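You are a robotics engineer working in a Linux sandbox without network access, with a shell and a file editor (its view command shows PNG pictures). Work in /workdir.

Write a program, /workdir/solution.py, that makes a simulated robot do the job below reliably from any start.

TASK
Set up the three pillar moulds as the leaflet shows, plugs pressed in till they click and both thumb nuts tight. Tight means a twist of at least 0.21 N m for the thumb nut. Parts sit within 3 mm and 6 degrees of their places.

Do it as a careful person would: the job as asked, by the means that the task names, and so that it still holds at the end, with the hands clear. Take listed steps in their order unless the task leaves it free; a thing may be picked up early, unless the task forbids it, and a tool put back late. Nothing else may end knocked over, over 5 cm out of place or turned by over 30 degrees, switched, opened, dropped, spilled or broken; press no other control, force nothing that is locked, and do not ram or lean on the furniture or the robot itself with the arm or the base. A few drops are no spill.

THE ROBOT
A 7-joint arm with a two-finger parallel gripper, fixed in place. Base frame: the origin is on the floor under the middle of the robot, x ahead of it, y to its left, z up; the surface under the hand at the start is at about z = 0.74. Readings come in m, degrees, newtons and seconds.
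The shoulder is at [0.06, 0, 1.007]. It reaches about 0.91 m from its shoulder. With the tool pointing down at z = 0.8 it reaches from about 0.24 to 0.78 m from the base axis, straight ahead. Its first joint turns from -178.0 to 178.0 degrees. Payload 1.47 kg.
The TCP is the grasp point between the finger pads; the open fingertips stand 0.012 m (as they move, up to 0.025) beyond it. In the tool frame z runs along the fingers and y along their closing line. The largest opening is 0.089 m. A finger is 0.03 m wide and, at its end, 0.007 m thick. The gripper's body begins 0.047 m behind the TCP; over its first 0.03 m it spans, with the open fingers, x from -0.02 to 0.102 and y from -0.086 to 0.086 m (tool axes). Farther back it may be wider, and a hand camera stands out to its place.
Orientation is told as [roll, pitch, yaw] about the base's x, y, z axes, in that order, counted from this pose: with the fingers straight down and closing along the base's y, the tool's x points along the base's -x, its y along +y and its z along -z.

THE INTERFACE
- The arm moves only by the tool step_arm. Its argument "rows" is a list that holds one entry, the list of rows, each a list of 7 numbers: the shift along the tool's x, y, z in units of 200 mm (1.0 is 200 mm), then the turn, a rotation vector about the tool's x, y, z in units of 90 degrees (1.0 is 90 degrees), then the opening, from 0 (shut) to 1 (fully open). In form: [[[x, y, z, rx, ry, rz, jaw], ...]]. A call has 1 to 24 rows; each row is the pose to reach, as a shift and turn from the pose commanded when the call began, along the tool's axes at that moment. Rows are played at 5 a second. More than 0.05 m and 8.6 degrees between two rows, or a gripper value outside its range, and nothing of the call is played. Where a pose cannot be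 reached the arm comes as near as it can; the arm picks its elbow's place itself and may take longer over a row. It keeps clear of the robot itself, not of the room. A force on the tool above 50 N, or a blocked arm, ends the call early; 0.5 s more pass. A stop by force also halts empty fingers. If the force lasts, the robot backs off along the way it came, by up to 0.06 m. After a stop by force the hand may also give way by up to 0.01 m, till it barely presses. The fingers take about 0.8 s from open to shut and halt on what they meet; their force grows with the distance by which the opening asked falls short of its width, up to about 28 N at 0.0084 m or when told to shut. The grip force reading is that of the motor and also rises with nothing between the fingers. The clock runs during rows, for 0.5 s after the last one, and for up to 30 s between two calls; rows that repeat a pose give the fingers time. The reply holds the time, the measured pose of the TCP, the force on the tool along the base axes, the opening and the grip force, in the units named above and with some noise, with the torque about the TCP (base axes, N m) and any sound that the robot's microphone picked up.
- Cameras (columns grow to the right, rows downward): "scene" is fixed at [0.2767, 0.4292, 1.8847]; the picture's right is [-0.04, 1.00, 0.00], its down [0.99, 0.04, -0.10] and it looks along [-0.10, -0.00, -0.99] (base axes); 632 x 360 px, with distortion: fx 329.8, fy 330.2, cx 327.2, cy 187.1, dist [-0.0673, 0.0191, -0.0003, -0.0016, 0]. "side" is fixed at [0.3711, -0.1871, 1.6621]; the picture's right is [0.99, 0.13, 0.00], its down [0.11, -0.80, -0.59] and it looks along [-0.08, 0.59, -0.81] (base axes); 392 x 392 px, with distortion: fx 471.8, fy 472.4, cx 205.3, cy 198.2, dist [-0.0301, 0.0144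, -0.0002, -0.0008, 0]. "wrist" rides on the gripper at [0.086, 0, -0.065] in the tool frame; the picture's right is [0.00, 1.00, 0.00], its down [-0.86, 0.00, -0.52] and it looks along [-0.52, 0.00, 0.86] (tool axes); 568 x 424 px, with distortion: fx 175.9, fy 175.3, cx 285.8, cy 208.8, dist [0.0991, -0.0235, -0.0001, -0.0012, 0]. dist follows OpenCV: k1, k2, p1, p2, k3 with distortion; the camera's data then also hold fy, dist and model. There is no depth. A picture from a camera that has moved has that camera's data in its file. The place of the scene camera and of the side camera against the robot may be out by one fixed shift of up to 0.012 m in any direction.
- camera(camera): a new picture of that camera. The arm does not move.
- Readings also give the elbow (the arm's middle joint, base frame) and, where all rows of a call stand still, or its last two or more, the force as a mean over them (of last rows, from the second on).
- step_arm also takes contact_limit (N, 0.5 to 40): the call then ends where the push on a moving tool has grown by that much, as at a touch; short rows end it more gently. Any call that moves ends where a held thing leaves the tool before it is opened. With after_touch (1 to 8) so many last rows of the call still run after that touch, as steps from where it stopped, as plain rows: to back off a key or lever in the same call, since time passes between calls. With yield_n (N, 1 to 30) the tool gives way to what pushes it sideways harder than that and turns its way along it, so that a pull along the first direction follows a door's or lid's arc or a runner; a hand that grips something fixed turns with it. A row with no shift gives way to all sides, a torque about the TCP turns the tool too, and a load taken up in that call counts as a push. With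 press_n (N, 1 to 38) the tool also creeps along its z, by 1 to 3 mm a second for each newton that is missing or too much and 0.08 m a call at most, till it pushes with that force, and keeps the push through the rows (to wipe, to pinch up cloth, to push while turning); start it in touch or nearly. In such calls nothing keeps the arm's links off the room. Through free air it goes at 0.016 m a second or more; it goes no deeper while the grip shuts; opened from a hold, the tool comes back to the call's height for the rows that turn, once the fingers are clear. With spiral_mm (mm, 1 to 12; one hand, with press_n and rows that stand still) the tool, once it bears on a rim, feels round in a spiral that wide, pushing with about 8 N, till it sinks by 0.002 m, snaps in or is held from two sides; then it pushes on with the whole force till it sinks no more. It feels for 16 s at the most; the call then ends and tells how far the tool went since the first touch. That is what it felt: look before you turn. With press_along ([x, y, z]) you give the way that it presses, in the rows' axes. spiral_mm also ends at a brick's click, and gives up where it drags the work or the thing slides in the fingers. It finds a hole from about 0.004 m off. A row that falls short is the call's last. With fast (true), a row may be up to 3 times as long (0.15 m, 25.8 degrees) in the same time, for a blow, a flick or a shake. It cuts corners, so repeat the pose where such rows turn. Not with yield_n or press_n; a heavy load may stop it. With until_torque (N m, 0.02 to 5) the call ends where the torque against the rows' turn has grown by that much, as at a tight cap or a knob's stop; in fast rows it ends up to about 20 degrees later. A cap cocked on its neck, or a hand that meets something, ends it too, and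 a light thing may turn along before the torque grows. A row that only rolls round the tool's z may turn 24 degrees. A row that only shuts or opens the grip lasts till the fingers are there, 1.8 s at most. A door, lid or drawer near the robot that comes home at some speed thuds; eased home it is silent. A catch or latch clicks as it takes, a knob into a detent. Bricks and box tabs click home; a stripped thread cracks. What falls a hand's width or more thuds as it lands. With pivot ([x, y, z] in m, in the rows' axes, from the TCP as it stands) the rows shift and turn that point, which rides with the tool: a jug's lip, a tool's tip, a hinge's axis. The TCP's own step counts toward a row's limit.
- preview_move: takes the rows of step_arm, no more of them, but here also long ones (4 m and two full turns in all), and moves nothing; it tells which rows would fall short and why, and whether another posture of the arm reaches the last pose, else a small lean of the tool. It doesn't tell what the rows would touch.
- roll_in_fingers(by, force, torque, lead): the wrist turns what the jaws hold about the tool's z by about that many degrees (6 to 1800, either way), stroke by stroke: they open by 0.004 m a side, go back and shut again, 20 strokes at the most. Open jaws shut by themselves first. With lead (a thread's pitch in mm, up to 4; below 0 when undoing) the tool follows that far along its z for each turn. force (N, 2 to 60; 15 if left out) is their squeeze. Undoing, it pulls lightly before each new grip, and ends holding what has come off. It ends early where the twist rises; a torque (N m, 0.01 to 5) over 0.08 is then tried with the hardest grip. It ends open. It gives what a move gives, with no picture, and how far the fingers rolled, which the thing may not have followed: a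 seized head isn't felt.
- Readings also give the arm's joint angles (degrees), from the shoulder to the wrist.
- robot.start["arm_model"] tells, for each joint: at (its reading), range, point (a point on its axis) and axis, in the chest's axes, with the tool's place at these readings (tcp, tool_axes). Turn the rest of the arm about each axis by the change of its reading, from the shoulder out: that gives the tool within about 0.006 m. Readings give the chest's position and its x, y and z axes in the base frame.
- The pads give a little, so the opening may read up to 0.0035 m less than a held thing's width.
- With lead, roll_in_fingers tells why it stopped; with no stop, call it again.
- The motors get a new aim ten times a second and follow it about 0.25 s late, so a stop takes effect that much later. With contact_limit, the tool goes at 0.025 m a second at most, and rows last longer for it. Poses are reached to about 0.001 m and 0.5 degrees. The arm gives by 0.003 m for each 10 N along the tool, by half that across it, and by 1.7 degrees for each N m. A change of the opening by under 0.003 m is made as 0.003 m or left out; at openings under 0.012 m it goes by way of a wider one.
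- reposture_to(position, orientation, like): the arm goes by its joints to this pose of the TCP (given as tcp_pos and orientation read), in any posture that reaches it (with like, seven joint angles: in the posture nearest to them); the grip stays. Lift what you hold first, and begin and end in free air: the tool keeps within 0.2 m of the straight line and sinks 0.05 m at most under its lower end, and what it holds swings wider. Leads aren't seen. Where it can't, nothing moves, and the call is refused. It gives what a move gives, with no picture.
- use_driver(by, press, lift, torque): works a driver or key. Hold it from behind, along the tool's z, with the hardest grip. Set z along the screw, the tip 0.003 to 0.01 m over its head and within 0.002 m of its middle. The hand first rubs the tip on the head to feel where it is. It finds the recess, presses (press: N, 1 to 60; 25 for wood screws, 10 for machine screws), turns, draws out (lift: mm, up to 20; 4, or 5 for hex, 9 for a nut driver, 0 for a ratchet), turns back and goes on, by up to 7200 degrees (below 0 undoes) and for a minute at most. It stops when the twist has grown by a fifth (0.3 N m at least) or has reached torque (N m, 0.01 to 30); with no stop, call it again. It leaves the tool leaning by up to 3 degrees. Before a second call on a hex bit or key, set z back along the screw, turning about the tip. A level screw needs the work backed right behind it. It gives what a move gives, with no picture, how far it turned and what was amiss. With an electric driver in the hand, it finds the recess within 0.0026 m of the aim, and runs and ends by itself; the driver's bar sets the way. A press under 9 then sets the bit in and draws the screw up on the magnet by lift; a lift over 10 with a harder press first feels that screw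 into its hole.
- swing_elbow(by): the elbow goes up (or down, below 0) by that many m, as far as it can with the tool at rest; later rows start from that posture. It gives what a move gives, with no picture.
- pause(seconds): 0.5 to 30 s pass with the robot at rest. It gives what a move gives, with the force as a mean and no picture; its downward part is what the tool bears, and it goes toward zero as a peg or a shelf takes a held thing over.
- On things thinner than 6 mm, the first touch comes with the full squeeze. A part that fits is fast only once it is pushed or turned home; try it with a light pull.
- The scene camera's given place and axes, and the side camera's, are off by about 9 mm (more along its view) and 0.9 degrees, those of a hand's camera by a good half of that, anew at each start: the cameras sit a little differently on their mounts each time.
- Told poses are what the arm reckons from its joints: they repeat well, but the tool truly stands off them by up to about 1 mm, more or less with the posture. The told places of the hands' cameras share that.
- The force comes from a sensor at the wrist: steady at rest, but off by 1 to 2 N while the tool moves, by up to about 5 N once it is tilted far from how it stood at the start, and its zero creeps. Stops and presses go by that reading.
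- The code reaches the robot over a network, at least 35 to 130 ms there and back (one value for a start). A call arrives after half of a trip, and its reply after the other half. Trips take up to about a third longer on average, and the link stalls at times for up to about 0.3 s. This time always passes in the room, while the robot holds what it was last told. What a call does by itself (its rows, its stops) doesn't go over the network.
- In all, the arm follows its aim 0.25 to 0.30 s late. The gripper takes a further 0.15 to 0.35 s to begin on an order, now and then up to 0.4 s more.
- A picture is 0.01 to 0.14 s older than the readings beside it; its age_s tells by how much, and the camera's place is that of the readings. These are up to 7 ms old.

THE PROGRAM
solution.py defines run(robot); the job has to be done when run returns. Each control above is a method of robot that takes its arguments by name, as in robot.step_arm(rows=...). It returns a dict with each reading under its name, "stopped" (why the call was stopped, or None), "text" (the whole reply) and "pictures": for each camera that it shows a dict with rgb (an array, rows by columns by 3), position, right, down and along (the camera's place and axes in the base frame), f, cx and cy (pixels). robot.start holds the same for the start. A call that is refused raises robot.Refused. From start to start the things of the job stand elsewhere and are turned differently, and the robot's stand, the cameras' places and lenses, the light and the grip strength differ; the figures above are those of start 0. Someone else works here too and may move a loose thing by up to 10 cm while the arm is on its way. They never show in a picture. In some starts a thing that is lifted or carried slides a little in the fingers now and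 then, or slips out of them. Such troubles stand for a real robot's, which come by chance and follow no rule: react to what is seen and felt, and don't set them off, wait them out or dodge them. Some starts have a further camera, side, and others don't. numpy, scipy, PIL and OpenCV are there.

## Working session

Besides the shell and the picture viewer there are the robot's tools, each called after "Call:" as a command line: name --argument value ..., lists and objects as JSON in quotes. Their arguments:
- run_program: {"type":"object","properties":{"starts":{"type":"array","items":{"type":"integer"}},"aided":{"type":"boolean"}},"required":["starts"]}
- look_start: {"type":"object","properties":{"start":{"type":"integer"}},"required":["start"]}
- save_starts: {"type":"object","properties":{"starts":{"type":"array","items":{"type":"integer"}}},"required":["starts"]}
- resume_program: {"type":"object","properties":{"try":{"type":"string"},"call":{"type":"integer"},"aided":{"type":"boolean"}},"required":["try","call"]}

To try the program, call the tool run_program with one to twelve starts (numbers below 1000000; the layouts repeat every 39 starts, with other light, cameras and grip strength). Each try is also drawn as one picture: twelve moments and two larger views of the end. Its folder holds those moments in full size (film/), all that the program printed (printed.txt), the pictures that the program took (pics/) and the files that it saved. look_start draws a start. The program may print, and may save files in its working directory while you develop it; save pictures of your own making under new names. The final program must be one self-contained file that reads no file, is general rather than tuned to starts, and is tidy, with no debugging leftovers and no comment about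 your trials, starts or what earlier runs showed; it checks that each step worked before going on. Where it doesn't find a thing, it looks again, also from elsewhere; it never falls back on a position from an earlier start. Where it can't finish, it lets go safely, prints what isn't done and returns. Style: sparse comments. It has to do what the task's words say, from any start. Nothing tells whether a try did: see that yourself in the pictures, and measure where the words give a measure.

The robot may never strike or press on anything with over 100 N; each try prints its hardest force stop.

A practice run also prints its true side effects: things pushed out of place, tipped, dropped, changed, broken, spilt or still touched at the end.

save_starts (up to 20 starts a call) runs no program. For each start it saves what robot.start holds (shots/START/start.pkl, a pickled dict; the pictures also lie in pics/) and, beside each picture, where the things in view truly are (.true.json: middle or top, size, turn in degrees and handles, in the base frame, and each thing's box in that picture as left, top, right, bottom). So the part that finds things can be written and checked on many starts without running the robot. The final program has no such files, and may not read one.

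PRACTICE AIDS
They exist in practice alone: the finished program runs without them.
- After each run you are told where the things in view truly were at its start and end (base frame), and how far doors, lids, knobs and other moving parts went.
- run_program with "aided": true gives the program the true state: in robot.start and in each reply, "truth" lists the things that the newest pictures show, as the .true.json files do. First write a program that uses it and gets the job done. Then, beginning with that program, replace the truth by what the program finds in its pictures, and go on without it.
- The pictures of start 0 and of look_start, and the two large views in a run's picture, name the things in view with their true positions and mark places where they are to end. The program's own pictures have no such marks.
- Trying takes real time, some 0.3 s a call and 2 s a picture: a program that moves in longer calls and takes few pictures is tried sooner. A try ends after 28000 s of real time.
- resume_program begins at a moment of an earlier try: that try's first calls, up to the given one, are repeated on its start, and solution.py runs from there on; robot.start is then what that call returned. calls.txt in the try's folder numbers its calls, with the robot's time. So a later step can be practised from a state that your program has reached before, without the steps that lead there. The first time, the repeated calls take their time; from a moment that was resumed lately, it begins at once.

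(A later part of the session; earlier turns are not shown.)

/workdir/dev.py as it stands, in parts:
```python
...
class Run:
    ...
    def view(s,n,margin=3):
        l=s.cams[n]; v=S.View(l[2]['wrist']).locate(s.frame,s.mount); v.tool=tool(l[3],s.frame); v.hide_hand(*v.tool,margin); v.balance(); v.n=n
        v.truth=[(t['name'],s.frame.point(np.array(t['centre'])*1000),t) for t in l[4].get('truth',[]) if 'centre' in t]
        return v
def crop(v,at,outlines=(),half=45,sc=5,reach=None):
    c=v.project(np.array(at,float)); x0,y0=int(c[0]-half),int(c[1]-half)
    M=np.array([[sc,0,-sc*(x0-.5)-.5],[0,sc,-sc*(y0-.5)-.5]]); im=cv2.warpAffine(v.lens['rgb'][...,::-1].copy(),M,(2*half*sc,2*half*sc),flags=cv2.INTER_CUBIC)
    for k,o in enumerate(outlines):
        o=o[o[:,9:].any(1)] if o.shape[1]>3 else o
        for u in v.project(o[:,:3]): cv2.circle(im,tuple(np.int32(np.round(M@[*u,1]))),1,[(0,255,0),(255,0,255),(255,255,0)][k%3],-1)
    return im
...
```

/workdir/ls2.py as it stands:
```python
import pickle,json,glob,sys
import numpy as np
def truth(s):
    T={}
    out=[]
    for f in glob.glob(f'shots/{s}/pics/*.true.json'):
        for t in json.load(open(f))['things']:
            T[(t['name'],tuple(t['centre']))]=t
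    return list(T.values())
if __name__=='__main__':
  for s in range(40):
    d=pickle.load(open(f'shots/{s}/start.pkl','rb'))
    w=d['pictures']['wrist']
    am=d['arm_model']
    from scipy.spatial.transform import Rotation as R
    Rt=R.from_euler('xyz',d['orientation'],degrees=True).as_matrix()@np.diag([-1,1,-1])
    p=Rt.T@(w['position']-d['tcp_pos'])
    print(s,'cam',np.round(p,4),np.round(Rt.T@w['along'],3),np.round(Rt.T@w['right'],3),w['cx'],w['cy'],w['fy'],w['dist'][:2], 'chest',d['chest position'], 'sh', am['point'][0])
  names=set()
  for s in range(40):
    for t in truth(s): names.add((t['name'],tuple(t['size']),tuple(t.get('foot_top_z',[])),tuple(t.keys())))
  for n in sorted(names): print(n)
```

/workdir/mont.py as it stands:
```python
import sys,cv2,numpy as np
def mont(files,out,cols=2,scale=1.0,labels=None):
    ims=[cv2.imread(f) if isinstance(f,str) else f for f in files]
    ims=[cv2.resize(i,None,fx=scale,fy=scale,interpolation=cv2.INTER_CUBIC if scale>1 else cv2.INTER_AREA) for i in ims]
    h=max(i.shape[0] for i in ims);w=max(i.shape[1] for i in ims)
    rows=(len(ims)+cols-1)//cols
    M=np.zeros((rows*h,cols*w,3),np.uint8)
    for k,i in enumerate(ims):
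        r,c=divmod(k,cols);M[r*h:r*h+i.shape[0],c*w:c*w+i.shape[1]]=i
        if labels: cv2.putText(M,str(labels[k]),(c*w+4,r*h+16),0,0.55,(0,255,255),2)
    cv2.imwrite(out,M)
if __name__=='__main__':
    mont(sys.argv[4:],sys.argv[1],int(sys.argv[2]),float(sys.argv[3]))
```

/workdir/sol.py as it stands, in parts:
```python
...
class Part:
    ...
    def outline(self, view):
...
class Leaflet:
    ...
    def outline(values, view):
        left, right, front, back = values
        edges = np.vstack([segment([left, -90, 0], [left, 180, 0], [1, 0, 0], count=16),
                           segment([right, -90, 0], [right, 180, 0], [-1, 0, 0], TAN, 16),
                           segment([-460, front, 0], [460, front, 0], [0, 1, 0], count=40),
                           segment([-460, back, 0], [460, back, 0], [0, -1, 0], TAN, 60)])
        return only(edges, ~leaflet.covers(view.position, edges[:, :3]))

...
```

Call:
run_program --starts '[4,6,13,17,29,30,35,9,14,15,16,18]' --aided true

```text
start 4: the program ran to its end; ended at 425 s after 258 calls; force stops 0; side effects: none; picture: runs/018_start4/film.png
truly, at the start (base frame, m): slim mould tube middle [0.243, 0.644, 0.78], turned 155.0 degrees; wick pin middle [0.586, 0.243, 0.806], turned 134.0 degrees; medium mould tube middle [0.296, 0.373, 0.78], turned 150.0 degrees; wick pin middle [0.613, 0.214, 0.806], turned 134.0 degrees; wide mould tube middle [0.141, 0.601, 0.78], turned -174.0 degrees; wick pin middle [0.641, 0.185, 0.806], turned 134.0 degrees; wick bar middle [0.603, 0.145, 0.747], turned 138.0 degrees; mould plug middle [0.293, 0.68, 0.752], turned -132.0 degrees; mould plug middle [0.118, 0.693, 0.752], turned 61.0 degrees; mould plug middle [0.197, 0.51, 0.752],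 turned 26.0 degrees; thumb nut middle [0.714, 0.273, 0.747], turned -60.0 degrees; thumb nut middle [0.641, 0.284, 0.747], turned -105.0 degrees; mould leaflet middle [0.489, 0.484, 0.89], turned -43.0 degrees
truly, at the end (base frame, m): slim mould tube middle [0.332, 0.426, 0.805], turned 175.0 degrees; wick pin middle [0.586, 0.243, 0.806], turned 134.0 degrees; medium mould tube middle [0.375, 0.382, 0.805], turned 150.0 degrees; wick pin middle [0.613, 0.214, 0.806], turned 134.0 degrees; wide mould tube middle [0.422, 0.334, 0.805], turned -164.0 degrees; wick pin middle [0.641, 0.185, 0.806], turned 134.0 degrees; wick bar middle [0.603, 0.145, 0.747], turned 138.0 degrees; mould plug middle [0.332, 0.425, 0.765], turned 148.0 degrees; mould plug middle [0.375, 0.382, 0.765], turned -28.0 degrees; mould plug middle [0.422, 0.334, 0.765], turned -73.0 degrees; thumb nut middle [0.714, 0.273, 0.747], turned -60.0 degrees; thumb nut middle [0.641, 0.284, 0.747], turned -105.0 degrees; blue tape gun middle [-0.276, 0.621, 0.769], turned 55.0 degrees
the slim tube is not where it was
the slim tube is not where it was
the slim tube is not where it was
the slim tube is not where it was
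the hand finds no room to take and fit a bar
the hand finds no room to take and fit a bar
the hand finds no room to take and fit a bar
Not done: the hand finds no room to take and fit a bar
t 425 cpu 41

start 6: the program ran to its end; ended at 477 s after 299 calls; force stops 0; side effects: none; picture: runs/018_start6/film.png
truly, at the start (base frame, m): slim mould tube middle [0.045, 0.557, 0.78], turned -34.0 degrees; wick pin middle [0.52, 0.193, 0.806], turned 160.0 degrees; medium mould tube middle [0.207, 0.646, 0.78], turned -123.0 degrees; wick pin middle [0.558, 0.179, 0.806], turned 160.0 degrees; wide mould tube middle [0.082, 0.69, 0.78], turned 81.0 degrees; wick pin middle [0.596, 0.166, 0.806], turned 160.0 degrees; wick bar middle [0.586, 0.003, 0.747], turned 120.0 degrees; mould plug middle [0.267, 0.512, 0.752], turned 130.0 degrees; mould plug middle [-0.015, 0.622, 0.752], turned -172.0 degrees; mould plug middle [0.159, 0.509, 0.752], turned -15.0 degrees; thumb nut middle [0.39, 0.375, 0.747], turned -34.0 degrees; thumb nut middle [0.641, 0.265, 0.747], turned -51.0 degrees; mould leaflet middle [0.427, 0.482, 0.89], turned -46.0 degrees
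truly, at the end (base frame, m): slim mould tube middle [0.261, 0.425, 0.805], turned -34.0 degrees; wick pin middle [0.52, 0.193, 0.806], turned 160.0 degrees; medium mould tube middle [0.304, 0.382, 0.805], turned -143.0 degrees; wick pin middle [0.558, 0.179, 0.806], turned 160.0 degrees; wide mould tube middle [0.351, 0.335, 0.805], turned 100.0 degrees; wick pin middle [0.596, 0.166, 0.806], turned 160.0 degrees; wick bar middle [0.307, 0.379, 0.852], turned -45.0 degrees; mould plug middle [0.261, 0.425, 0.765], turned 50.0 degrees; mould plug middle [0.304, 0.382, 0.765], turned 148.0 degrees; mould plug middle [0.351, 0.334, 0.765], turned -115.0 degrees; thumb nut middle [0.325, 0.252, 0.754], turned -36.0 degrees; thumb nut middle [0.641, 0.265, 0.747], turned -51.0 degrees; mould leaflet middle [0.427, 0.482, 0.89], turned -46.0 degrees; pin block middle [0.558, 0.181, 0.76], turned -20.0 degrees
stopped in row 17: the held thing left the tool; the commanded pose is now the measured one
the nut is not where it was
the nut is not where it was
the nut is not where it was
the nut is not where it was
the nut is not where it was
the nut is not where it was
Not done: the nut is not where it was
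t 476 cpu 40

start 13: the program ran to its end; ended at 938 s after 339 calls; force stops 0; side effects: none; picture: runs/018_start13/film.png
truly, at the start (base frame, m): slim mould tube middle [0.52, 0.587, 0.78], turned 84.0 degrees; wick pin middle [0.577, -0.09, 0.806], turned 83.0 degrees; medium mould tube middle [0.577, 0.447, 0.78], turned -148.0 degrees; wick pin middle [0.572, -0.13, 0.806], turned 83.0 degrees; wide mould tube middle [0.481, 0.4, 0.78], turned 94.0 degrees; wick pin middle [0.567, -0.169, 0.806], turned 83.0 degrees; wick bar middle [0.474, -0.17, 0.747], turned 80.0 degrees; mould plug middle [0.489, 0.488, 0.752], turned 10.0 degrees; mould plug middle [0.697, 0.346, 0.752], turned 15.0 degrees; mould plug middle [0.468, 0.323, 0.752], turned 15.0 degrees; thumb nut middle [0.562, -0.269, 0.747], turned 135.0 degrees; thumb nut middle [0.638, -0.239, 0.747], turned 125.0 degrees
truly, at the end (base frame, m): slim mould tube middle [0.534, 0.217, 0.805], turned 94.0 degrees; wick pin middle [0.535, 0.088, 0.819], turned -168.0 degrees; medium mould tube middle [0.535, 0.156, 0.805], turned -128.0 degrees; wick pin middle [0.536, 0.155, 0.819], turned -177.0 degrees; wide mould tube middle [0.535, 0.088, 0.805], turned 104.0 degrees; wick pin middle [0.536, 0.216, 0.819], turned -128.0 degrees; wick bar middle [0.535, 0.15, 0.852], turned -90.0 degrees; mould plug middle [0.535, 0.216, 0.765], turned 50.0 degrees; mould plug middle [0.535, 0.155, 0.765], turned 16.0 degrees; mould plug middle [0.535, 0.088, 0.765], turned -115.0 degrees; thumb nut middle [0.535, 0.262, 0.867], turned 16.0 degrees; thumb nut middle [0.535, 0.038, 0.866], turned -143.0 degrees; mould leaflet middle [0.685, 0.036, 0.89], turned -88.0 degrees
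done
t 938 cpu 27

start 17: the program ran to its end; ended at 603 s after 295 calls; force stops 0; side effects: none; picture: runs/018_start17/film.png
truly, at the start (base frame, m): slim mould tube middle [0.641, 0.008, 0.78], turned 164.0 degrees; wick pin middle [0.626, -0.347, 0.806], turned 95.0 degrees; medium mould tube middle [0.649, 0.28, 0.78], turned -49.0 degrees; wick pin middle [0.629, -0.386, 0.806], turned 95.0 degrees; wide mould tube middle [0.603, 0.196, 0.78], turned 21.0 degrees; wick pin middle [0.633, -0.426, 0.806], turned 95.0 degrees; wick bar middle [0.525, -0.48, 0.747], turned -99.0 degrees; mould plug middle [0.531, 0.067, 0.752], turned -134.0 degrees; mould plug middle [0.518, 0.212, 0.752], turned -105.0 degrees; mould plug middle [0.714, 0.139, 0.752], turned 78.0 degrees; thumb nut middle [0.726, -0.424, 0.747], turned 107.0 degrees; thumb nut middle [0.705, -0.555, 0.747], turned -149.0 degrees
truly, at the end (base frame, m): slim mould tube middle [0.585, -0.084, 0.805], turned 54.0 degrees; wick pin middle [0.626, -0.347, 0.806], turned 95.0 degrees; medium mould tube middle [0.585, -0.145, 0.805], turned -99.0 degrees; wick pin middle [0.629, -0.386, 0.806], turned 95.0 degrees; wide mould tube middle [0.586, -0.212, 0.805], turned -49.0 degrees; wick pin middle [0.633, -0.426, 0.806], turned 95.0 degrees; wick bar middle [0.585, -0.149, 0.852], turned -90.0 degrees; mould plug middle [0.585, -0.084, 0.765], turned -63.0 degrees; mould plug middle [0.585, -0.145, 0.765], turned -147.0 degrees; mould plug middle [0.585, -0.212, 0.765], turned -52.0 degrees; thumb nut middle [0.726, -0.424, 0.747], turned 107.0 degrees; thumb nut middle [0.585, -0.038, 0.868], turned 58.0 degrees; pin block middle [0.63, -0.386, 0.76],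 turned -85.0 degrees; corner post middle [0.45, -0.805, 0.81], turned -90.0 degrees; corner post middle [0.45, -0.855, 0.81], turned -90.0 degrees; top frame middle [0.325, -0.775, 0.746], turned -87.0 degrees
the bar is not where it was
the hand finds no room to take and fit a nut
the hand finds no room to take and fit a nut
the hand finds no room to take and fit a nut
the hand finds no room to take and fit a nut
the hand finds no room to take and fit a nut
the hand finds no room to take and fit a nut
Not done: the hand finds no room to take and fit a nut
t 603 cpu 39

start 29: the program ran to its end; ended at 554 s after 266 calls; force stops 1, the hardest at 50 N; side effects: none; picture: runs/018_start29/film.png
truly, at the start (base frame, m): slim mould tube middle [0.235, 0.375, 0.78], turned -32.0 degrees; wick pin middle [0.447, 0.275, 0.806], turned 139.0 degrees; medium mould tube middle [0.029, 0.694, 0.78], turned -113.0 degrees; wick pin middle [0.478, 0.249, 0.806], turned 139.0 degrees; wide mould tube middle [0.111, 0.763, 0.78], turned -18.0 degrees; wick pin middle [0.508, 0.222, 0.806], turned 139.0 degrees; wick bar middle [0.409, 0.184, 0.747], turned -45.0 degrees; mould plug middle [0.14, 0.44, 0.752], turned -48.0 degrees; mould plug middle [0.061, 0.549, 0.752], turned 30.0 degrees; mould plug middle [0.088, 0.638, 0.752], turned 48.0 degrees; thumb nut middle [0.581, 0.188, 0.747], turned -83.0 degrees; thumb nut middle [0.362, 0.403, 0.747], turned 36.0 degrees; mould leaflet middle [0.351, 0.54, 0.89], turned -46.0 degrees
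truly, at the end (base frame, m): slim mould tube middle [0.19, 0.496, 0.805], turned -3.0 degrees; wick pin middle [0.447, 0.275, 0.806], turned 139.0 degrees; medium mould tube middle [0.233, 0.453, 0.805], turned -104.0 degrees; wick pin middle [0.478, 0.249, 0.806], turned 139.0 degrees; wide mould tube middle [0.281, 0.405, 0.805], turned -178.0 degrees; wick pin middle [0.508, 0.222, 0.806], turned 139.0 degrees; wick bar middle [0.236, 0.449, 0.852], turned -45.0 degrees; mould plug middle [0.19, 0.496, 0.765], turned 21.0 degrees; mould plug middle [0.233, 0.453, 0.765], turned 11.0 degrees; mould plug middle [0.281, 0.405, 0.765], turned 120.0 degrees; thumb nut middle [0.158, 0.528, 0.868], turned 162.0 degrees; thumb nut middle [0.362, 0.403, 0.747], turned 36.0 degrees; blue tape gun middle [-0.417, 0.692, 0.769], turned 55.0 degrees
the hand finds no room to take and fit a nut
the hand finds no room to take and fit a nut
the hand finds no room to take and fit a nut
the hand finds no room to take and fit a nut
the hand finds no room to take and fit a nut
the hand finds no room to take and fit a nut
the hand finds no room to take and fit a nut
Not done: the hand finds no room to take and fit a nut
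t 554 cpu 41

start 30: the program ran to its end; ended at 1034 s after 426 calls; force stops 0; side effects: none; picture: runs/018_start30/film.png
truly, at the start (base frame, m): slim mould tube middle [0.269, 0.379, 0.78], turned 124.0 degrees; wick pin middle [0.521, 0.155, 0.806], turned 128.0 degrees; medium mould tube middle [0.316, 0.681, 0.78], turned -44.0 degrees; wick pin middle [0.546, 0.124, 0.806], turned 128.0 degrees; wide mould tube middle [0.084, 0.65, 0.78], turned -100.0 degrees; wick pin middle [0.571, 0.092, 0.806], turned 128.0 degrees; wick bar middle [0.694, 0.035, 0.747], turned 66.0 degrees; mould plug middle [0.17, 0.5, 0.752], turned -163.0 degrees; mould plug middle [0.181, 0.698, 0.752], turned 41.0 degrees; mould plug middle [0.233, 0.563, 0.752], turned -138.0 degrees; thumb nut middle [0.56, 0.278, 0.747], turned 40.0 degrees; thumb nut middle [0.713, 0.194, 0.747], turned -140.0 degrees; mould leaflet middle [0.491, 0.491, 0.89], turned -45.0 degrees
truly, at the end (base frame, m): slim mould tube middle [0.331, 0.425, 0.805], turned 173.0 degrees; wick pin middle [0.423, 0.334, 0.819], turned 98.0 degrees; medium mould tube middle [0.375, 0.381, 0.805], turned 14.0 degrees; wick pin middle [0.375, 0.383, 0.819], turned -142.0 degrees; wide mould tube middle [0.422, 0.335, 0.805], turned 180.0 degrees; wick pin middle [0.331, 0.425, 0.819], turned -75.0 degrees; wick bar middle [0.379, 0.379, 0.852], turned -45.0 degrees; mould plug middle [0.332, 0.425, 0.765], turned -83.0 degrees; mould plug middle [0.375, 0.382, 0.765], turned 50.0 degrees; mould plug middle [0.422, 0.334, 0.765], turned 122.0 degrees; thumb nut middle [0.299, 0.457, 0.867], turned -68.0 degrees; thumb nut middle [0.458, 0.299, 0.866], turned -72.0 degrees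; mould leaflet middle [0.491, 0.491, 0.89], turned -45.0 degrees
stopped in row 10: the held thing left the tool; the commanded pose is now the measured one
the medium tube is not where it was
the medium tube is not where it was
the pin is not where it was
done
t 1034 cpu 45

start 35: the program ran to its end; ended at 305 s after 170 calls; force stops 0; side effects: none; picture: runs/018_start35/film.png
truly, at the start (base frame, m): slim mould tube middle [0.539, 0.496, 0.78], turned 144.0 degrees; wick pin middle [0.632, -0.085, 0.806], turned 81.0 degrees; medium mould tube middle [0.567, 0.319, 0.78], turned 73.0 degrees; wick pin middle [0.625, -0.124, 0.806], turned 81.0 degrees; wide mould tube middle [0.582, 0.421, 0.78], turned -79.0 degrees; wick pin middle [0.618, -0.164, 0.806], turned 81.0 degrees; wick bar middle [0.514, -0.216, 0.747], turned 84.0 degrees; mould plug middle [0.756, 0.463, 0.752], turned 85.0 degrees; mould plug middle [0.648, 0.162, 0.752], turned -1.0 degrees; mould plug middle [0.682, 0.525, 0.752], turned -85.0 degrees; thumb nut middle [0.76, -0.163, 0.747], turned 179.0 degrees; thumb nut middle [0.682, -0.284, 0.747], turned 41.0 degrees
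truly, at the end (base frame, m): slim mould tube middle [0.539, 0.496, 0.78], turned 144.0 degrees; wick pin middle [0.632, -0.085, 0.806], turned 81.0 degrees; medium mould tube middle [0.567, 0.319, 0.78], turned 73.0 degrees; wick pin middle [0.625, -0.124, 0.806], turned 81.0 degrees; wide mould tube middle [0.582, 0.421, 0.78], turned -79.0 degrees; wick pin middle [0.618, -0.164, 0.806], turned 81.0 degrees; wick bar middle [0.514, -0.216, 0.747], turned 84.0 degrees; mould plug middle [0.756, 0.463, 0.752], turned 85.0 degrees; mould plug middle [0.585, 0.105, 0.765], turned -171.0 degrees; mould plug middle [0.585, 0.038, 0.765], turned -175.0 degrees; thumb nut middle [0.76, -0.163, 0.747], turned 179.0 degrees; thumb nut middle [0.682, -0.284, 0.747], turned 41.0 degrees; pin block middle [0.626, -0.124, 0.76], turned -99.0 degrees; corner post middle [0.45, -0.555, 0.81], turned -90.0 degrees; corner post middle [0.45, -0.605, 0.81], turned -90.0 degrees; top frame middle [0.325, -0.525, 0.746], turned -87.0 degrees
the hand finds no room to take and fit a plug
the hand finds no room to take and fit a plug
the hand finds no room to take and fit a plug
the hand finds no room to take and fit a plug
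the hand finds no room to take and fit a plug
the hand finds no room to take and fit a plug
the hand finds no room to take and fit a plug
Not done: the hand finds no room to take and fit a plug
t 305 cpu 69

start 9: the program ran to its end; ended at 875 s after 299 calls; force stops 0; side effects: none; picture: runs/018_start9/film.png
truly, at the start (base frame, m): slim mould tube middle [0.439, 0.131, 0.78], turned 58.0 degrees; wick pin middle [0.417, -0.206, 0.806], turned 96.0 degrees; medium mould tube middle [0.42, 0.461, 0.78], turned 111.0 degrees; wick pin middle [0.421, -0.246, 0.806], turned 96.0 degrees; wide mould tube middle [0.504, 0.383, 0.78], turned -176.0 degrees; wick pin middle [0.425, -0.285, 0.806], turned 96.0 degrees; wick bar middle [0.313, -0.146, 0.747], turned 101.0 degrees; mould plug middle [0.316, 0.344, 0.752], turned 145.0 degrees; mould plug middle [0.405, 0.354, 0.752], turned 112.0 degrees; mould plug middle [0.432, 0.264, 0.752], turned -51.0 degrees; thumb nut middle [0.455, 0.02, 0.747], turned 71.0 degrees; thumb nut middle [0.532, -0.385, 0.747], turned 98.0 degrees; mould leaflet middle [0.547, 0.034, 0.89], turned -89.0 degrees
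truly, at the end (base frame, m): slim mould tube middle [0.385, 0.117, 0.805], turned 179.0 degrees; wick pin middle [0.386, -0.013, 0.819], turned 66.0 degrees; medium mould tube middle [0.385, 0.056, 0.805], turned 70.0 degrees; wick pin middle [0.385, 0.055, 0.819], turned 165.0 degrees; wide mould tube middle [0.385, -0.012, 0.805], turned 84.0 degrees; wick pin middle [0.385, 0.116, 0.819], turned -123.0 degrees; wick bar middle [0.386, 0.05, 0.852], turned -90.0 degrees; mould plug middle [0.385, 0.116, 0.765], turned 158.0 degrees; mould plug middle [0.385, 0.055, 0.765], turned 112.0 degrees; mould plug middle [0.385, -0.012, 0.765], turned -161.0 degrees; thumb nut middle [0.385, 0.162, 0.867], turned 159.0 degrees; thumb nut middle [0.385, -0.062, 0.866], turned -99.0 degrees; mould leaflet middle [0.547, 0.034, 0.89], turned -89.0 degrees
done
t 875 cpu 29

start 14: the program ran to its end; ended at 938 s after 298 calls; force stops 0; side effects: none; picture: runs/018_start14/film.png
truly, at the start (base frame, m): slim mould tube middle [0.14, 0.699, 0.78], turned -153.0 degrees; wick pin middle [0.496, 0.184, 0.806], turned 112.0 degrees; medium mould tube middle [0.054, 0.556, 0.78], turned 59.0 degrees; wick pin middle [0.511, 0.147, 0.806], turned 112.0 degrees; wide mould tube middle [0.206, 0.604, 0.78], turned -167.0 degrees; wick pin middle [0.526, 0.11, 0.806], turned 112.0 degrees; wick bar middle [0.453, 0.061, 0.747], turned -43.0 degrees; mould plug middle [0.028, 0.485, 0.752], turned 174.0 degrees; mould plug middle [0.111, 0.35, 0.752], turned 64.0 degrees; mould plug middle [0.144, 0.504, 0.752], turned 2.0 degrees; thumb nut middle [0.613, 0.066, 0.747], turned -130.0 degrees; thumb nut middle [0.416, 0.304, 0.747], turned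 82.0 degrees; mould leaflet middle [0.43, 0.411, 0.89], turned -44.0 degrees; pin block middle [0.512, 0.148, 0.76], turned -68.0 degrees
truly, at the end (base frame, m): slim mould tube middle [0.226, 0.39, 0.805], turned 97.0 degrees; wick pin middle [0.316, 0.3, 0.819], turned -170.0 degrees; medium mould tube middle [0.269, 0.347, 0.805], turned 20.0 degrees; wick pin middle [0.27, 0.347, 0.819], turned -148.0 degrees; wide mould tube middle [0.316, 0.299, 0.805], turned 103.0 degrees; wick pin middle [0.226, 0.39, 0.819], turned -78.0 degrees; wick bar middle [0.272, 0.344, 0.852], turned -45.0 degrees; mould plug middle [0.226, 0.39, 0.765], turned -157.0 degrees; mould plug middle [0.269, 0.346, 0.765], turned 75.0 degrees; mould plug middle [0.316, 0.299, 0.765], turned -108.0 degrees; thumb nut middle [0.193, 0.422, 0.867], turned 121.0 degrees; thumb nut middle [0.351, 0.264, 0.866], turned -73.0 degrees; mould leaflet middle [0.43, 0.411, 0.89], turned -44.0 degrees
done
t 938 cpu 28

start 15: the program ran to its end; ended at 883 s after 312 calls; force stops 0; side effects: none; picture: runs/018_start15/film.png
truly, at the start (base frame, m): slim mould tube middle [0.498, 0.39, 0.78], turned 54.0 degrees; wick pin middle [0.405, -0.2, 0.806], turned 111.0 degrees; medium mould tube middle [0.447, 0.135, 0.78], turned 47.0 degrees; wick pin middle [0.419, -0.238, 0.806], turned 111.0 degrees; wide mould tube middle [0.353, 0.475, 0.78], turned -112.0 degrees; wick pin middle [0.433, -0.275, 0.806], turned 111.0 degrees; wick bar middle [0.309, -0.142, 0.747], turned -79.0 degrees; mould plug middle [0.321, 0.329, 0.752], turned 60.0 degrees; mould plug middle [0.439, 0.257, 0.752], turned -168.0 degrees; mould plug middle [0.354, 0.218, 0.752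], turned -67.0 degrees; thumb nut middle [0.52, -0.238, 0.747], turned -127.0 degrees; thumb nut middle [0.398, -0.438, 0.747], turned -155.0 degrees; pin block middle [0.42, -0.236, 0.76], turned -69.0 degrees; mould leaflet middle [0.545, 0.05, 0.89], turned -90.0 degrees
truly, at the end (base frame, m): slim mould tube middle [0.385, 0.116, 0.805], turned 55.0 degrees; wick pin middle [0.404, -0.2, 0.806], turned 111.0 degrees; medium mould tube middle [0.385, 0.056, 0.805], turned -53.0 degrees; wick pin middle [0.309, 0.096, 0.745], turned 10.0 degrees; wide mould tube middle [0.385, -0.012, 0.805], turned 138.0 degrees; wick pin middle [0.385, 0.116, 0.819], turned -127.0 degrees; wick bar middle [0.385, 0.049, 0.852], turned -90.0 degrees; mould plug middle [0.385, 0.116, 0.765], turned 73.0 degrees; mould plug middle [0.385, 0.055, 0.765], turned 174.0 degrees; mould plug middle [0.385, -0.012, 0.764], turned -46.0 degrees; thumb nut middle [0.385, -0.062, 0.866], turned -43.0 degrees; thumb nut middle [0.385, 0.162, 0.867], turned -2.0 degrees; mould leaflet middle [0.545, 0.05, 0.89], turned -90.0 degrees; blue tape gun middle [0.094, 0.684, 0.769], turned 10.0 degrees
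stopped in row 16: the held thing left the tool; the commanded pose is now the measured one
Not done: not found: pin
t 883 cpu 25

start 16: the program ran to its end; ended at 70 s after 54 calls; force stops 0; side effects: none; picture: runs/018_start16/film.png
truly, at the start (base frame, m): slim mould tube middle [0.467, 0.538, 0.78], turned -19.0 degrees; wick pin middle [0.4, -0.108, 0.806], turned 80.0 degrees; medium mould tube middle [0.419, 0.304, 0.78], turned -36.0 degrees; wick pin middle [0.392, -0.148, 0.806], turned 80.0 degrees; wide mould tube middle [0.477, 0.455, 0.78], turned 16.0 degrees; wick pin middle [0.385, -0.187, 0.806], turned 80.0 degrees; wick bar middle [0.416, -0.37, 0.747], turned -4.0 degrees; mould plug middle [0.336, 0.268, 0.752], turned -174.0 degrees; mould plug middle [0.331, 0.534, 0.752], turned -104.0 degrees; mould plug middle [0.319, 0.021, 0.752], turned -24.0 degrees; thumb nut middle [0.443, -0.018, 0.747], turned 95.0 degrees; thumb nut middle [0.452, -0.297, 0.747], turned -19.0 degrees; pin block middle [0.393, -0.147, 0.76], turned -100.0 degrees; corner post middle [0.25, -0.555, 0.81], turned -90.0 degrees; mould leaflet middle [0.53, 0.067, 0.89], turned -88.0 degrees; corner post middle [0.25, -0.605, 0.81], turned -90.0 degrees
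truly, at the end (base frame, m): slim mould tube middle [0.467, 0.538, 0.78], turned -19.0 degrees; wick pin middle [0.4, -0.108, 0.806], turned 80.0 degrees; medium mould tube middle [0.419, 0.304, 0.78], turned -36.0 degrees; wick pin middle [0.392, -0.148, 0.806], turned 80.0 degrees; wide mould tube middle [0.477, 0.455, 0.78], turned 16.0 degrees; wick pin middle [0.385, -0.187, 0.806], turned 80.0 degrees; wick bar middle [0.416, -0.37, 0.747], turned -4.0 degrees; mould plug middle [0.336, 0.268, 0.752], turned -174.0 degrees; mould plug middle [0.331, 0.534, 0.752], turned -104.0 degrees; mould plug middle [0.319, 0.021, 0.752], turned -24.0 degrees; thumb nut middle [0.443, -0.018, 0.747], turned 95.0 degrees; thumb nut middle [0.452, -0.297, 0.747], turned -19.0 degrees; blue tape gun middle [0.094, 0.734, 0.769], turned 10.0 degrees
Not done: not found: bar
t 70 cpu 18

start 18: the program ran to its end; ended at 856 s after 285 calls; force stops 0; side effects: none; picture: runs/018_start18/film.png
truly, at the start (base frame, m): slim mould tube middle [0.028, 0.719, 0.78], turned -65.0 degrees; wick pin middle [0.499, 0.231, 0.806], turned 132.0 degrees; medium mould tube middle [0.187, 0.629, 0.78], turned -51.0 degrees; wick pin middle [0.526, 0.201, 0.806], turned 132.0 degrees; wide mould tube middle [0.054, 0.603, 0.78], turned 157.0 degrees; wick pin middle [0.553, 0.172, 0.806], turned 132.0 degrees; wick bar middle [0.579, 0.026, 0.747], turned -34.0 degrees; mould plug middle [0.182, 0.532, 0.752], turned 7.0 degrees; mould plug middle [0.113, 0.48, 0.752], turned 26.0 degrees; mould plug middle [0.211, 0.345, 0.752], turned -20.0 degrees; thumb nut middle [0.613, 0.101, 0.747], turned -18.0 degrees; thumb nut middle [0.449, 0.167, 0.747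], turned 123.0 degrees; mould leaflet middle [0.423, 0.452, 0.89], turned -45.0 degrees; pin block middle [0.526, 0.203, 0.76], turned -48.0 degrees
truly, at the end (base frame, m): slim mould tube middle [0.261, 0.425, 0.805], turned -56.0 degrees; wick pin middle [0.352, 0.335, 0.819], turned -148.0 degrees; medium mould tube middle [0.304, 0.381, 0.805], turned -50.0 degrees; wick pin middle [0.305, 0.383, 0.819], turned -147.0 degrees; wide mould tube middle [0.352, 0.334, 0.805], turned 56.0 degrees; wick pin middle [0.261, 0.426, 0.819], turned -88.0 degrees; wick bar middle [0.308, 0.379, 0.852], turned -45.0 degrees; mould plug middle [0.261, 0.425, 0.765], turned 56.0 degrees; mould plug middle [0.304, 0.382, 0.765], turned 35.0 degrees; mould plug middle [0.351, 0.334, 0.765], turned -110.0 degrees; thumb nut middle [0.228, 0.457, 0.867], turned -123.0 degrees; thumb nut middle [0.387, 0.299, 0.866], turned 114.0 degrees; mould leaflet middle [0.423, 0.452, 0.89], turned -45.0 degrees
done
t 856 cpu 24
```

```bash
cd /workdir; echo ==29; grep -n -i -B4 -A3 'force' runs/018_start29/trace.txt | grep -v "'force'" | grep -i -B4 -A3 -E '50 N|above' | cut -c1-230 | head -30; echo ==4; grep -E '> transfer|TROUBLE' runs/018_start4/trace.txt | cut -c1-150 | head -20;  grep -B7 -m1 'TROUBLE' runs/018_start4/trace.txt | cut -c1-150; echo ==16; grep -E 'bar|leaflet' runs/018_start16/trace.txt | cut -c1-200; echo ==30; grep -B5 'TROUBLE' runs/018_start30/trace.txt | cut -c1-170
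```

```text
==29
352-            = measure (0.25 bar[ -0.4  -0.7 141.5   0.2])
353-            = measure (0.15 bar[ -0.4   0.5 132.9   0.1])
354-          .#133 t245 step  p[  0.7  -0.6 163.6   0.2  -0.2] w18.0 F[ 0.  -0.1 -0.1] q[ 52  17  -2 115]  
355-        !#134 t249 step {'contact_limit': 3.0} p[  0.2  -0.  140.6  -0.3  -0.1] w18.0 F[-0.2  0.4 -0.6] q[ 52  17  -3 116] 14: TOUCH 
356:        !#135 t258 step {'press_n': 10, 'spiral_mm': 4} p[ -1.3  -0.7 132.7   0.    0.7] w18.0 F[ 0.   0.3 -0.2] q[ 52  17  -5 117] 2: the force on the tool passed its limit at 50 N (the readings are from after the stop) {'wen
357-        !#136 t259 step {'contact_limit': 3.0} p[ -1.3  -0.5 131.7   0.    0.3] w18.0 F[ 0.2 -0.1  0.7] q[ 52  17  -4 117] 3: TOUCH {'stops so far': '1, the hardest at 50 N'}
358-    > let_go bar*[  0.   0. 105.   0.]
359-      !#137 t261 step  p[ -1.2  -0.5 131.7   0.    0.3] w30.5 F[0.1 0.  0.3] q[ 52  17  -4 117]  {'stops so far': '1, the hardest at 50 N'}
--
399-        !#151 t287 step  p[-112.6    0.   165.   214.4    0. ] w27.5 F[ 0.1 -0.2 -0.5] q[ 51  32 -12 -82]  {'stops so far': '1, the hardest at 50 N'}
400-      !#152 t289 step {'contact_limit': 3.0} p[-112.3   -0.2  156.5  214.4    0.3] w27.5 F[0.4 0.  0.7] q[ 51  32 -12 -82] 6: TOUCH {'stops so far': '1, the hardest at 50 N'}
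401-      !#153 t300 step {'press_n': 8, 'spiral_mm': 3} p[-112.7   -0.7  154.5  212.    -0.1] w27.2 F[0.5 0.1 0.3] q[ 50  32 -12 -79] 2: it sank and bears again, or is held from two sides {'went since the first tou': [-0.0004, -0
402-      > screw nut*[-112.    0.  126.    0.] 1700 15
404-        !#155 t314 step  p[-112.3   -0.1  154.3  214.5    0.1] w41.5 F[ 0.1 -0.1  0.4] q[ 42  42 -17 -78]  {'stops so far': '1, the hardest at 50 N'}
406-        !#157 t328 step  p[-111.5   -0.1  153.6  214.2    0.1] w41.5 F[-0.2  0.1  0.2] q[ 41  43 -18 -78]  {'stops so far': '1, the hardest at 50 N'}
408-        !#159 t342 step  p[-112.6    0.3  153.2  214.5    0.1] w42.0 F[ 0.2 -0.2  0.2] q[ 40  45 -19 -77]  {'stops so far': '1, the hardest at 50 N'}
410-        !#161 t356 step  p[-111.7    0.3  153.   214.6    0.1] w41.5 F[-0.2 -0.1  0. ] q[ 39  45 -19 -77]  {'stops so far': '1, the hardest at 50 N'}
412-        !#163 t370 step  p[-112.2    0.   151.9  214.6    0. ] w41.5 F[-0.1  0.1  0. ] q[ 39  46 -20 -76]  {'stops so far': '1, the hardest at 50 N'}
414-        !#165 t384 step  p[-111.8   -0.5  151.1  214.4    0.3] w42.0 F[-0.1  0.1  0.5] q[ 38  47 -20 -76]  {'stops so far': '1, the hardest at 50 N'}
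416-        !#167 t399 step  p[-112.1    0.2  151.6  214.6   -0. ] w41.5 F[0.1 0.  0.5] q[ 38  47 -20 -76]  {'stops so far': '1, the hardest at 50 N'}
418-        !#169 t413 step  p[-112.4    0.1  149.4  214.5    0. ] w41.5 F[0.1 0.  0.3] q[ 38  47 -21 -76]  {'stops so far': '1, the hardest at 50 N'}
420-        !#171 t427 step  p[-112.    -0.   150.1  214.6   -0. ] w42.0 F[ 0.3 -0.2  0.2] q[ 38  47 -21 -76]  {'stops so far': '1, the hardest at 50 N'}
422-    > let_go nut*[-112.     0.   120.1    0. ]
423-      !#173 t437 step  p[-111.8    0.3  149.6   44.6   -0.2] w38.5 F[ 0.1 -0.2  0.1] q[60 21 -8 85]  {'stops so far': '1, the hardest at 50 N'}
424-      !#174 t438 step  p[-111.8    0.3  186.3   44.6   -0.2] w38.5 F[ 0.1 -0.1  0.2] q[60 22 -6 84]  {'stops so far': '1, the hardest at 50 N'}
==4
  > transfer blue plug[-220.6  -33.8    0.     0. ] G(120,0,0 c0) blue plug*[62.  0. 12.  0.]
  > transfer red plug[-406.8   38.5    0.     0. ] G(130,10,0 c0) red plug[-425.7  -69.9    0.     0. ]
  > transfer red plug[-425.7  -69.9    0.     0. ] G(140,0,0 c0) red plug*[-5.  0. 12.  0.]
  > transfer yellow plug[-273.5  152.7    0.     0. ] G(-120,-10,0 c18) yellow plug[-225.7  -69.9    0.     0. ]
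  > transfer yellow plug[-225.7  -69.9    0.     0. ] G(120,0,0 c0) yellow plug*[-66.   0.  12.   0.]
  > transfer medium tube[-53.9 -63.1   0.    0. ] G(100,0,0 c0) medium tube*[-5.  0. 25.  0.]
  > transfer wide tube[-325.6  -10.2    0.     0. ] G(130,0,0 c0) wide tube*[62.  0. 25.  0.]
  > transfer slim tube[-283.9   91.6    0.     0. ] G(130,0,0 c3) slim tube*[-66.   0.  25.   0.]
        TROUBLE the slim tube is not where it was
  > transfer slim tube[-283.7   91.7    0.     0. ] G(130,0,0 c3) slim tube*[-66.   0.  25.   0.]
        TROUBLE the slim tube is not where it was
  > transfer slim tube[-283.8   91.6    0.     0. ] G(130,0,0 c3) slim tube*[-66.   0.  25.   0.]
        TROUBLE the slim tube is not where it was
  > transfer slim tube[-283.8   91.5    0.     0. ] G(130,0,0 c3) slim tube*[-66.   0.  25.   0.]
        TROUBLE the slim tube is not where it was
  > transfer slim tube[-283.9   91.6    0.     0. ] G(130,0,0 c3) slim tube*[-66.   0.  25.   0.]
  TROUBLE the hand finds no room to take and fit a bar
  TROUBLE the hand finds no room to take and fit a bar
  TROUBLE the hand finds no room to take and fit a bar
        = measure (1.00 slim tube[-283.8   91.4    0.     0. ])
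      > reach_down [-283.8   91.4  129.4  130.     0. ] slim tube[-283.8   91.4    0.     0. ]
        !#139 t238 step {'contact_limit': 5} p[-283.7   91.8  128.7  130.1   -0.1] w48.3 F[-0.1 -0.4  0.7] q[ 60  23 -18  -2]  
      > sight slim tube[-283.8   91.4    0.     0. ]
        #140 cam TRUE slim mould tube [-283.7   92.5   40. ] rel [ 0.7  0.5 88.7] tilt 0 yaw -160
        = spot (0.92 slim tube[-283.8   92.4    0.     0. ])
        = measure (0.38 slim tube[-283.9   91.8    0.     0. ])
        TROUBLE the slim tube is not where it was
==16
    = spot (0.40 bar[462.8  30.8   0.   81. ])
      #40 cam TRUE wick bar [470.6  30.7   7. ] rel [-10.5 -38.5 211.3] tilt 0 yaw 86
    = spot (0.38 bar[461.9  30.9   0.   92. ])
      #48 cam TRUE mould leaflet [ 33.7 145.1 150. ] rel [165.8   0.4 171.6] tilt 0 yaw 2
      #50 cam TRUE mould leaflet [ 33.7 145.1 150. ] rel [ 84.8 175.4 157.5] tilt 0 yaw 2
    = spot (0.39 bar[462.9  30.8   0.   80. ])
    TROUBLE not found: bar
leaflet Leaflet(at=array([36. , 97.3,  0. ]), yaw=2) edges [-485.9  463.  -114.1  208. ] shoulder [ 100.2 -324.8  267.2] mount [-1.4  5.5 -7.3 -6.4 -1.7 -5.4]
==30
        = measure (0.57 medium tube[-259.4  167.6    0.   359.8])
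    > set_down medium tube[-265.4    6.     0.     0. ]
      > carry medium tube[-265.4    6.     0.     0. ] 10
        > in_hand
        !#129 t215 step  p[-263.4   -2.2   95.7  -79.9  -30.3] w30.4 F[ 0.  -0.2  0.1] q[  54   23  -66 -102] 10: the held thing left the tool 
        TROUBLE stopped in row 10: the held thing left the tool; the commanded pose is now the measured one
--
        !#161 t263 step {'contact_limit': 5} p[-264.9   59.1  128.   119.9   -0.1] w55.5 F[-0.1  0.1  0.2] q[65 12 -8  4]  
      > sight medium tube[-264.2   59.1    0.     0. ]
        #162 cam TRUE medium mould tube [-263.8   60.3   40. ] rel [ 0.7  1.8 88. ] tilt 0 yaw 29
        = spot (0.81 medium tube[-265.2   61.1    0.     0. ])
        = measure (0.40 medium tube[-266.5   61.2    0.     0. ])
        TROUBLE the medium tube is not where it was
--
        !#194 t307 step {'contact_limit': 5} p[-264.6   59.7  128.1  120.     0.1] w55.5 F[ 0.  -0.1  0.3] q[66 11 -8  4]  
      > sight medium tube[-264.2   59.5    0.     0. ]
        #195 cam TRUE medium mould tube [-263.8   60.3   40. ] rel [ 0.   0.7 88.1] tilt 0 yaw 29
        = spot (0.83 medium tube[-264.2   60.5    0.     0. ])
        = measure (0.38 medium tube[-263.7   60.3    0.     0. ])
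        TROUBLE the medium tube is not where it was
--
        !#383 t968 step {'contact_limit': 5} p[259.1 -58.3 175.   59.9  -0.2] w26.4 F[-0.2 -0.4  0.1] q[11  8 -1  5]  
      > sight pin[259.1 -59.2   8.    0. ]
        #384 cam TRUE wick pin [259.4 -58.6  66. ] rel [  0.3  -0.2 109. ] tilt 2 yaw 173
        = spot (0.42 pin[251.1 -59.2   8.    0. ])
        = measure (0.26 pin[249.2 -63.9   8.    0. ])
        TROUBLE the pin is not where it was
```

View /workdir/runs/018_start16/film.png

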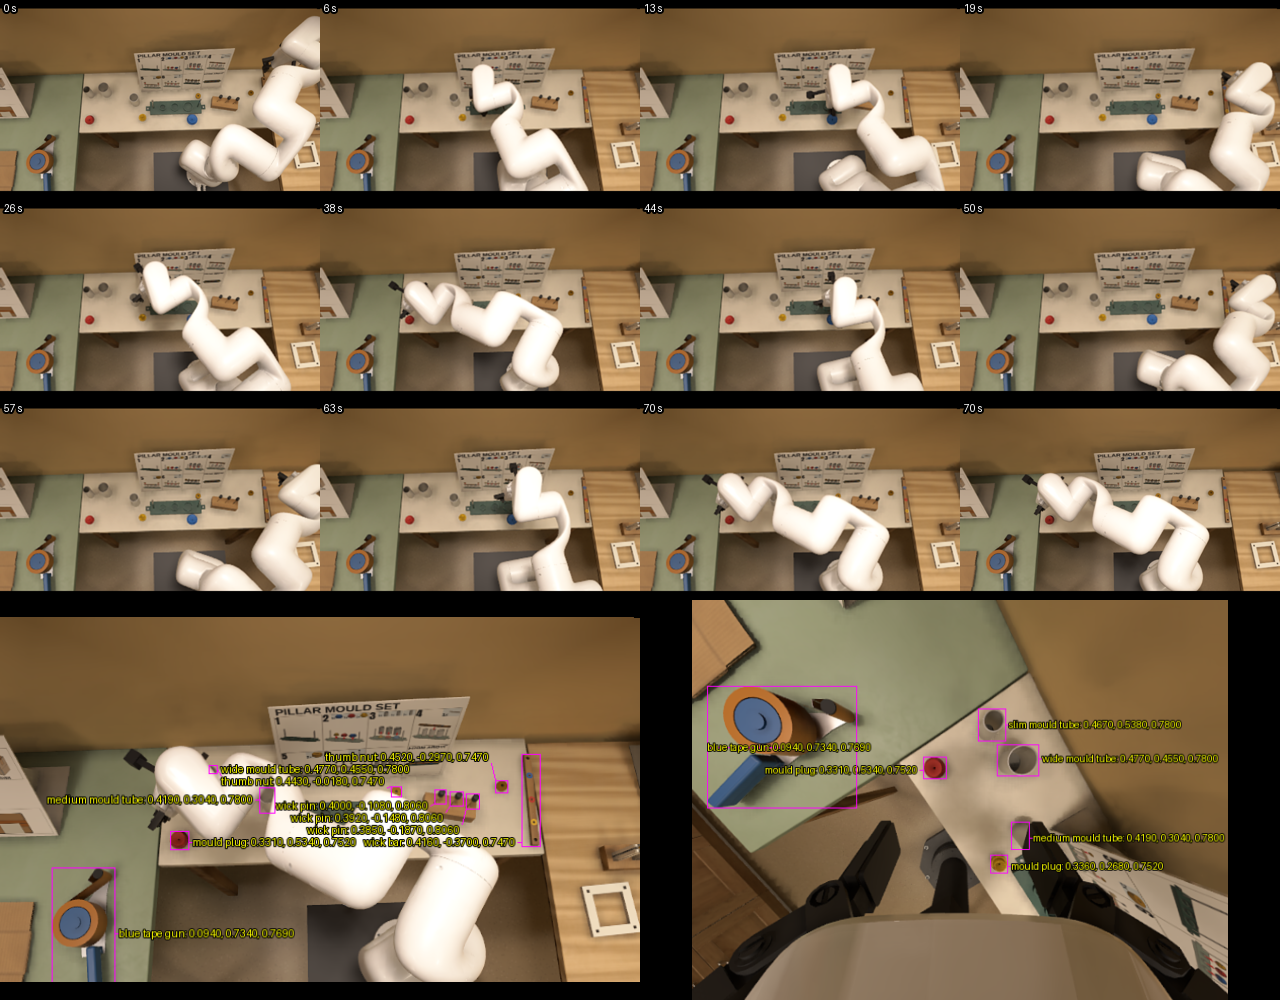

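```bash
cd /workdir; cat > v1.py <<'E'
from dev import *
ims=[]
for name,n,p in (('018_start4',140,S.Part('tube',0,np.array([-283.7,92.5,0]))),('018_start30',162,S.Part('tube',1,np.array([-263.8,60.3,0]))),('018_start30',384,S.Part('pin',0,np.array([259.4,-58.6,8])))):
    R=Run(name); v=R.view(n)
    ims.append(crop(v,p.at+[0,0,p.height],[p.outline(v)],half=66,sc=3))
cv2.imwrite('o.png',np.hstack(ims))
E
python3 v1.py; sed -n 340,362p runs/018_start29/trace.txt | cut -c1-330; grep -h leaflet runs/018*/trace.txt | grep edges | cut -c1-140
```

```text
        = measure (0.71 bar[307.2 -66.5  -0.   -0.1])
        = measure (0.70 bar[307.2 -67.   -0.   -0.5])
    > fit_bar bar*[  0.   0. 105.   0.]
      > slide_on bar*[  0.   0. 105.   0.] 23.00 10
        > carry bar*[  0.   0. 105.   0.] 31.00
          > in_hand
          .#131 t244 step  p[  0.4  -0.4 171.3   0.2   0. ] w18.0 F[ 0.1  0.  -0.5] q[ 52  17  -2 115]  
          > check_hold ([-0. -0. -1.] [0. 1. 0.]) (0 4 8 12)
            #132 cam TRUE wick bar [  0.5  -0.6 151. ] rel [ 0.1  0.1 20.3] tilt 1 yaw 0
            > in_hand
            = measure (0.84 bar[ -0.4  -0.9 144.1   0.2])
            = measure (0.45 bar[ -0.4  -1.1 142.9   0.3])
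            = measure (0.25 bar[ -0.4  -0.7 141.5   0.2])
            = measure (0.15 bar[ -0.4   0.5 132.9   0.1])
          .#133 t245 step  p[  0.7  -0.6 163.6   0.2  -0.2] w18.0 F[ 0.  -0.1 -0.1] q[ 52  17  -2 115]  
        !#134 t249 step {'contact_limit': 3.0} p[  0.2  -0.  140.6  -0.3  -0.1] w18.0 F[-0.2  0.4 -0.6] q[ 52  17  -3 116] 14: TOUCH 
        !#135 t258 step {'press_n': 10, 'spiral_mm': 4} p[ -1.3  -0.7 132.7   0.    0.7] w18.0 F[ 0.   0.3 -0.2] q[ 52  17  -5 117] 2: the force on the tool passed its limit at 50 N (the readings are from after the stop) {'went since the first tou': [-0.0018, 0.0002, 0.0], 'stops so far': '1, the hardest at 50 N'}
        !#136 t259 step {'contact_limit': 3.0} p[ -1.3  -0.5 131.7   0.    0.3] w18.0 F[ 0.2 -0.1  0.7] q[ 52  17  -4 117] 3: TOUCH {'stops so far': '1, the hardest at 50 N'}
    > let_go bar*[  0.   0. 105.   0.]
      !#137 t261 step  p[ -1.2  -0.5 131.7   0.    0.3] w30.5 F[0.1 0.  0.3] q[ 52  17  -4 117]  {'stops so far': '1, the hardest at 50 N'}
      !#138 t262 step  p[ -0.6  -0.6 168.2   0.   -0.1] w30.5 F[ 0.  -0.1  0. ] q[ 52  17  -2 115]  {'stops so far': '1, the hardest at 50 N'}
      #139 cam TRUE wick bar [ -0.9  -0.6 112. ] rel [-0.2 -0.  56.2] tilt 0 yaw 0
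      = measure (0.57 bar*[  0.   -0.4 107.1  -0.1])
leaflet Leaflet(at=array([117.9, 103.1,   0. ]), yaw=2) edges [-484.9  485.2 -114.   207.3] shoulder [ 149.6 -474.8  266.8] mount [ 2.1  5.6
leaflet Leaflet(at=array([ 63. , 112.1,   0. ]), yaw=1) edges [-486.1  485.7 -114.2  207.5] shoulder [  92.  -393.1  267. ] mount [ 3.9 -0.1
leaflet Leaflet(at=array([  0., 112.,   0.]), yaw=0) edges [-486.1  485.8 -114.4  208.1] shoulder [  50.  -324.8  267. ] mount [-1.4 -7.   1
leaflet Leaflet(at=array([36. , 97.3,  0. ]), yaw=2) edges [-485.9  463.  -114.1  208. ] shoulder [ 100.2 -324.8  267.2] mount [-1.4  5.5 -7
leaflet Leaflet(at=array([ -1., 113.,   0.]), yaw=0) edges [-485.6  486.3 -114.3  207.8] shoulder [-150.7 -525.   267. ] mount [-6.5 -5.  -1
leaflet Leaflet(at=array([30., 86.,  0.]), yaw=0) edges [-486.   485.5 -114.8  208.2] shoulder [  93.3 -442.6  267.1] mount [-4.1 -6.7 -1.3 
leaflet Leaflet(at=array([16. , 96.7,  0. ]), yaw=-1) edges [-486.1  484.9 -114.5  207.8] shoulder [ 192.2 -442.6  267. ] mount [-1.5  1.6 -
leaflet Leaflet(at=array([  0., 112.,   0.]), yaw=0) edges [-485.4  485.2 -114.   207.7] shoulder [  42.8 -492.7  267.1] mount [ 3.5 -1.  -9
leaflet Leaflet(at=array([  1., 112.,   0.]), yaw=0) edges [-486.6  486.7 -114.6  207.8] shoulder [ 100.2 -526.   267.1] mount [-3.4  3.  -3
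leaflet Leaflet(at=array([  4. , 105.1,   0. ]), yaw=2) edges [-485.7  485.6 -114.9  207.5] shoulder [  42.5 -492.1  267.1] mount [-5.6  0.2
leaflet Leaflet(at=array([ 10. , 108.8,   0. ]), yaw=-1) edges [-486.   485.2 -114.2  207.6] shoulder [  92.7 -442.4  267. ] mount [-0.9 -0.
leaflet Leaflet(at=array([ 14. , 114.2,   0. ]), yaw=1) edges [-485.   484.7 -114.   207.7] shoulder [  49.3 -324.5  267. ] mount [  0.9 -10
```

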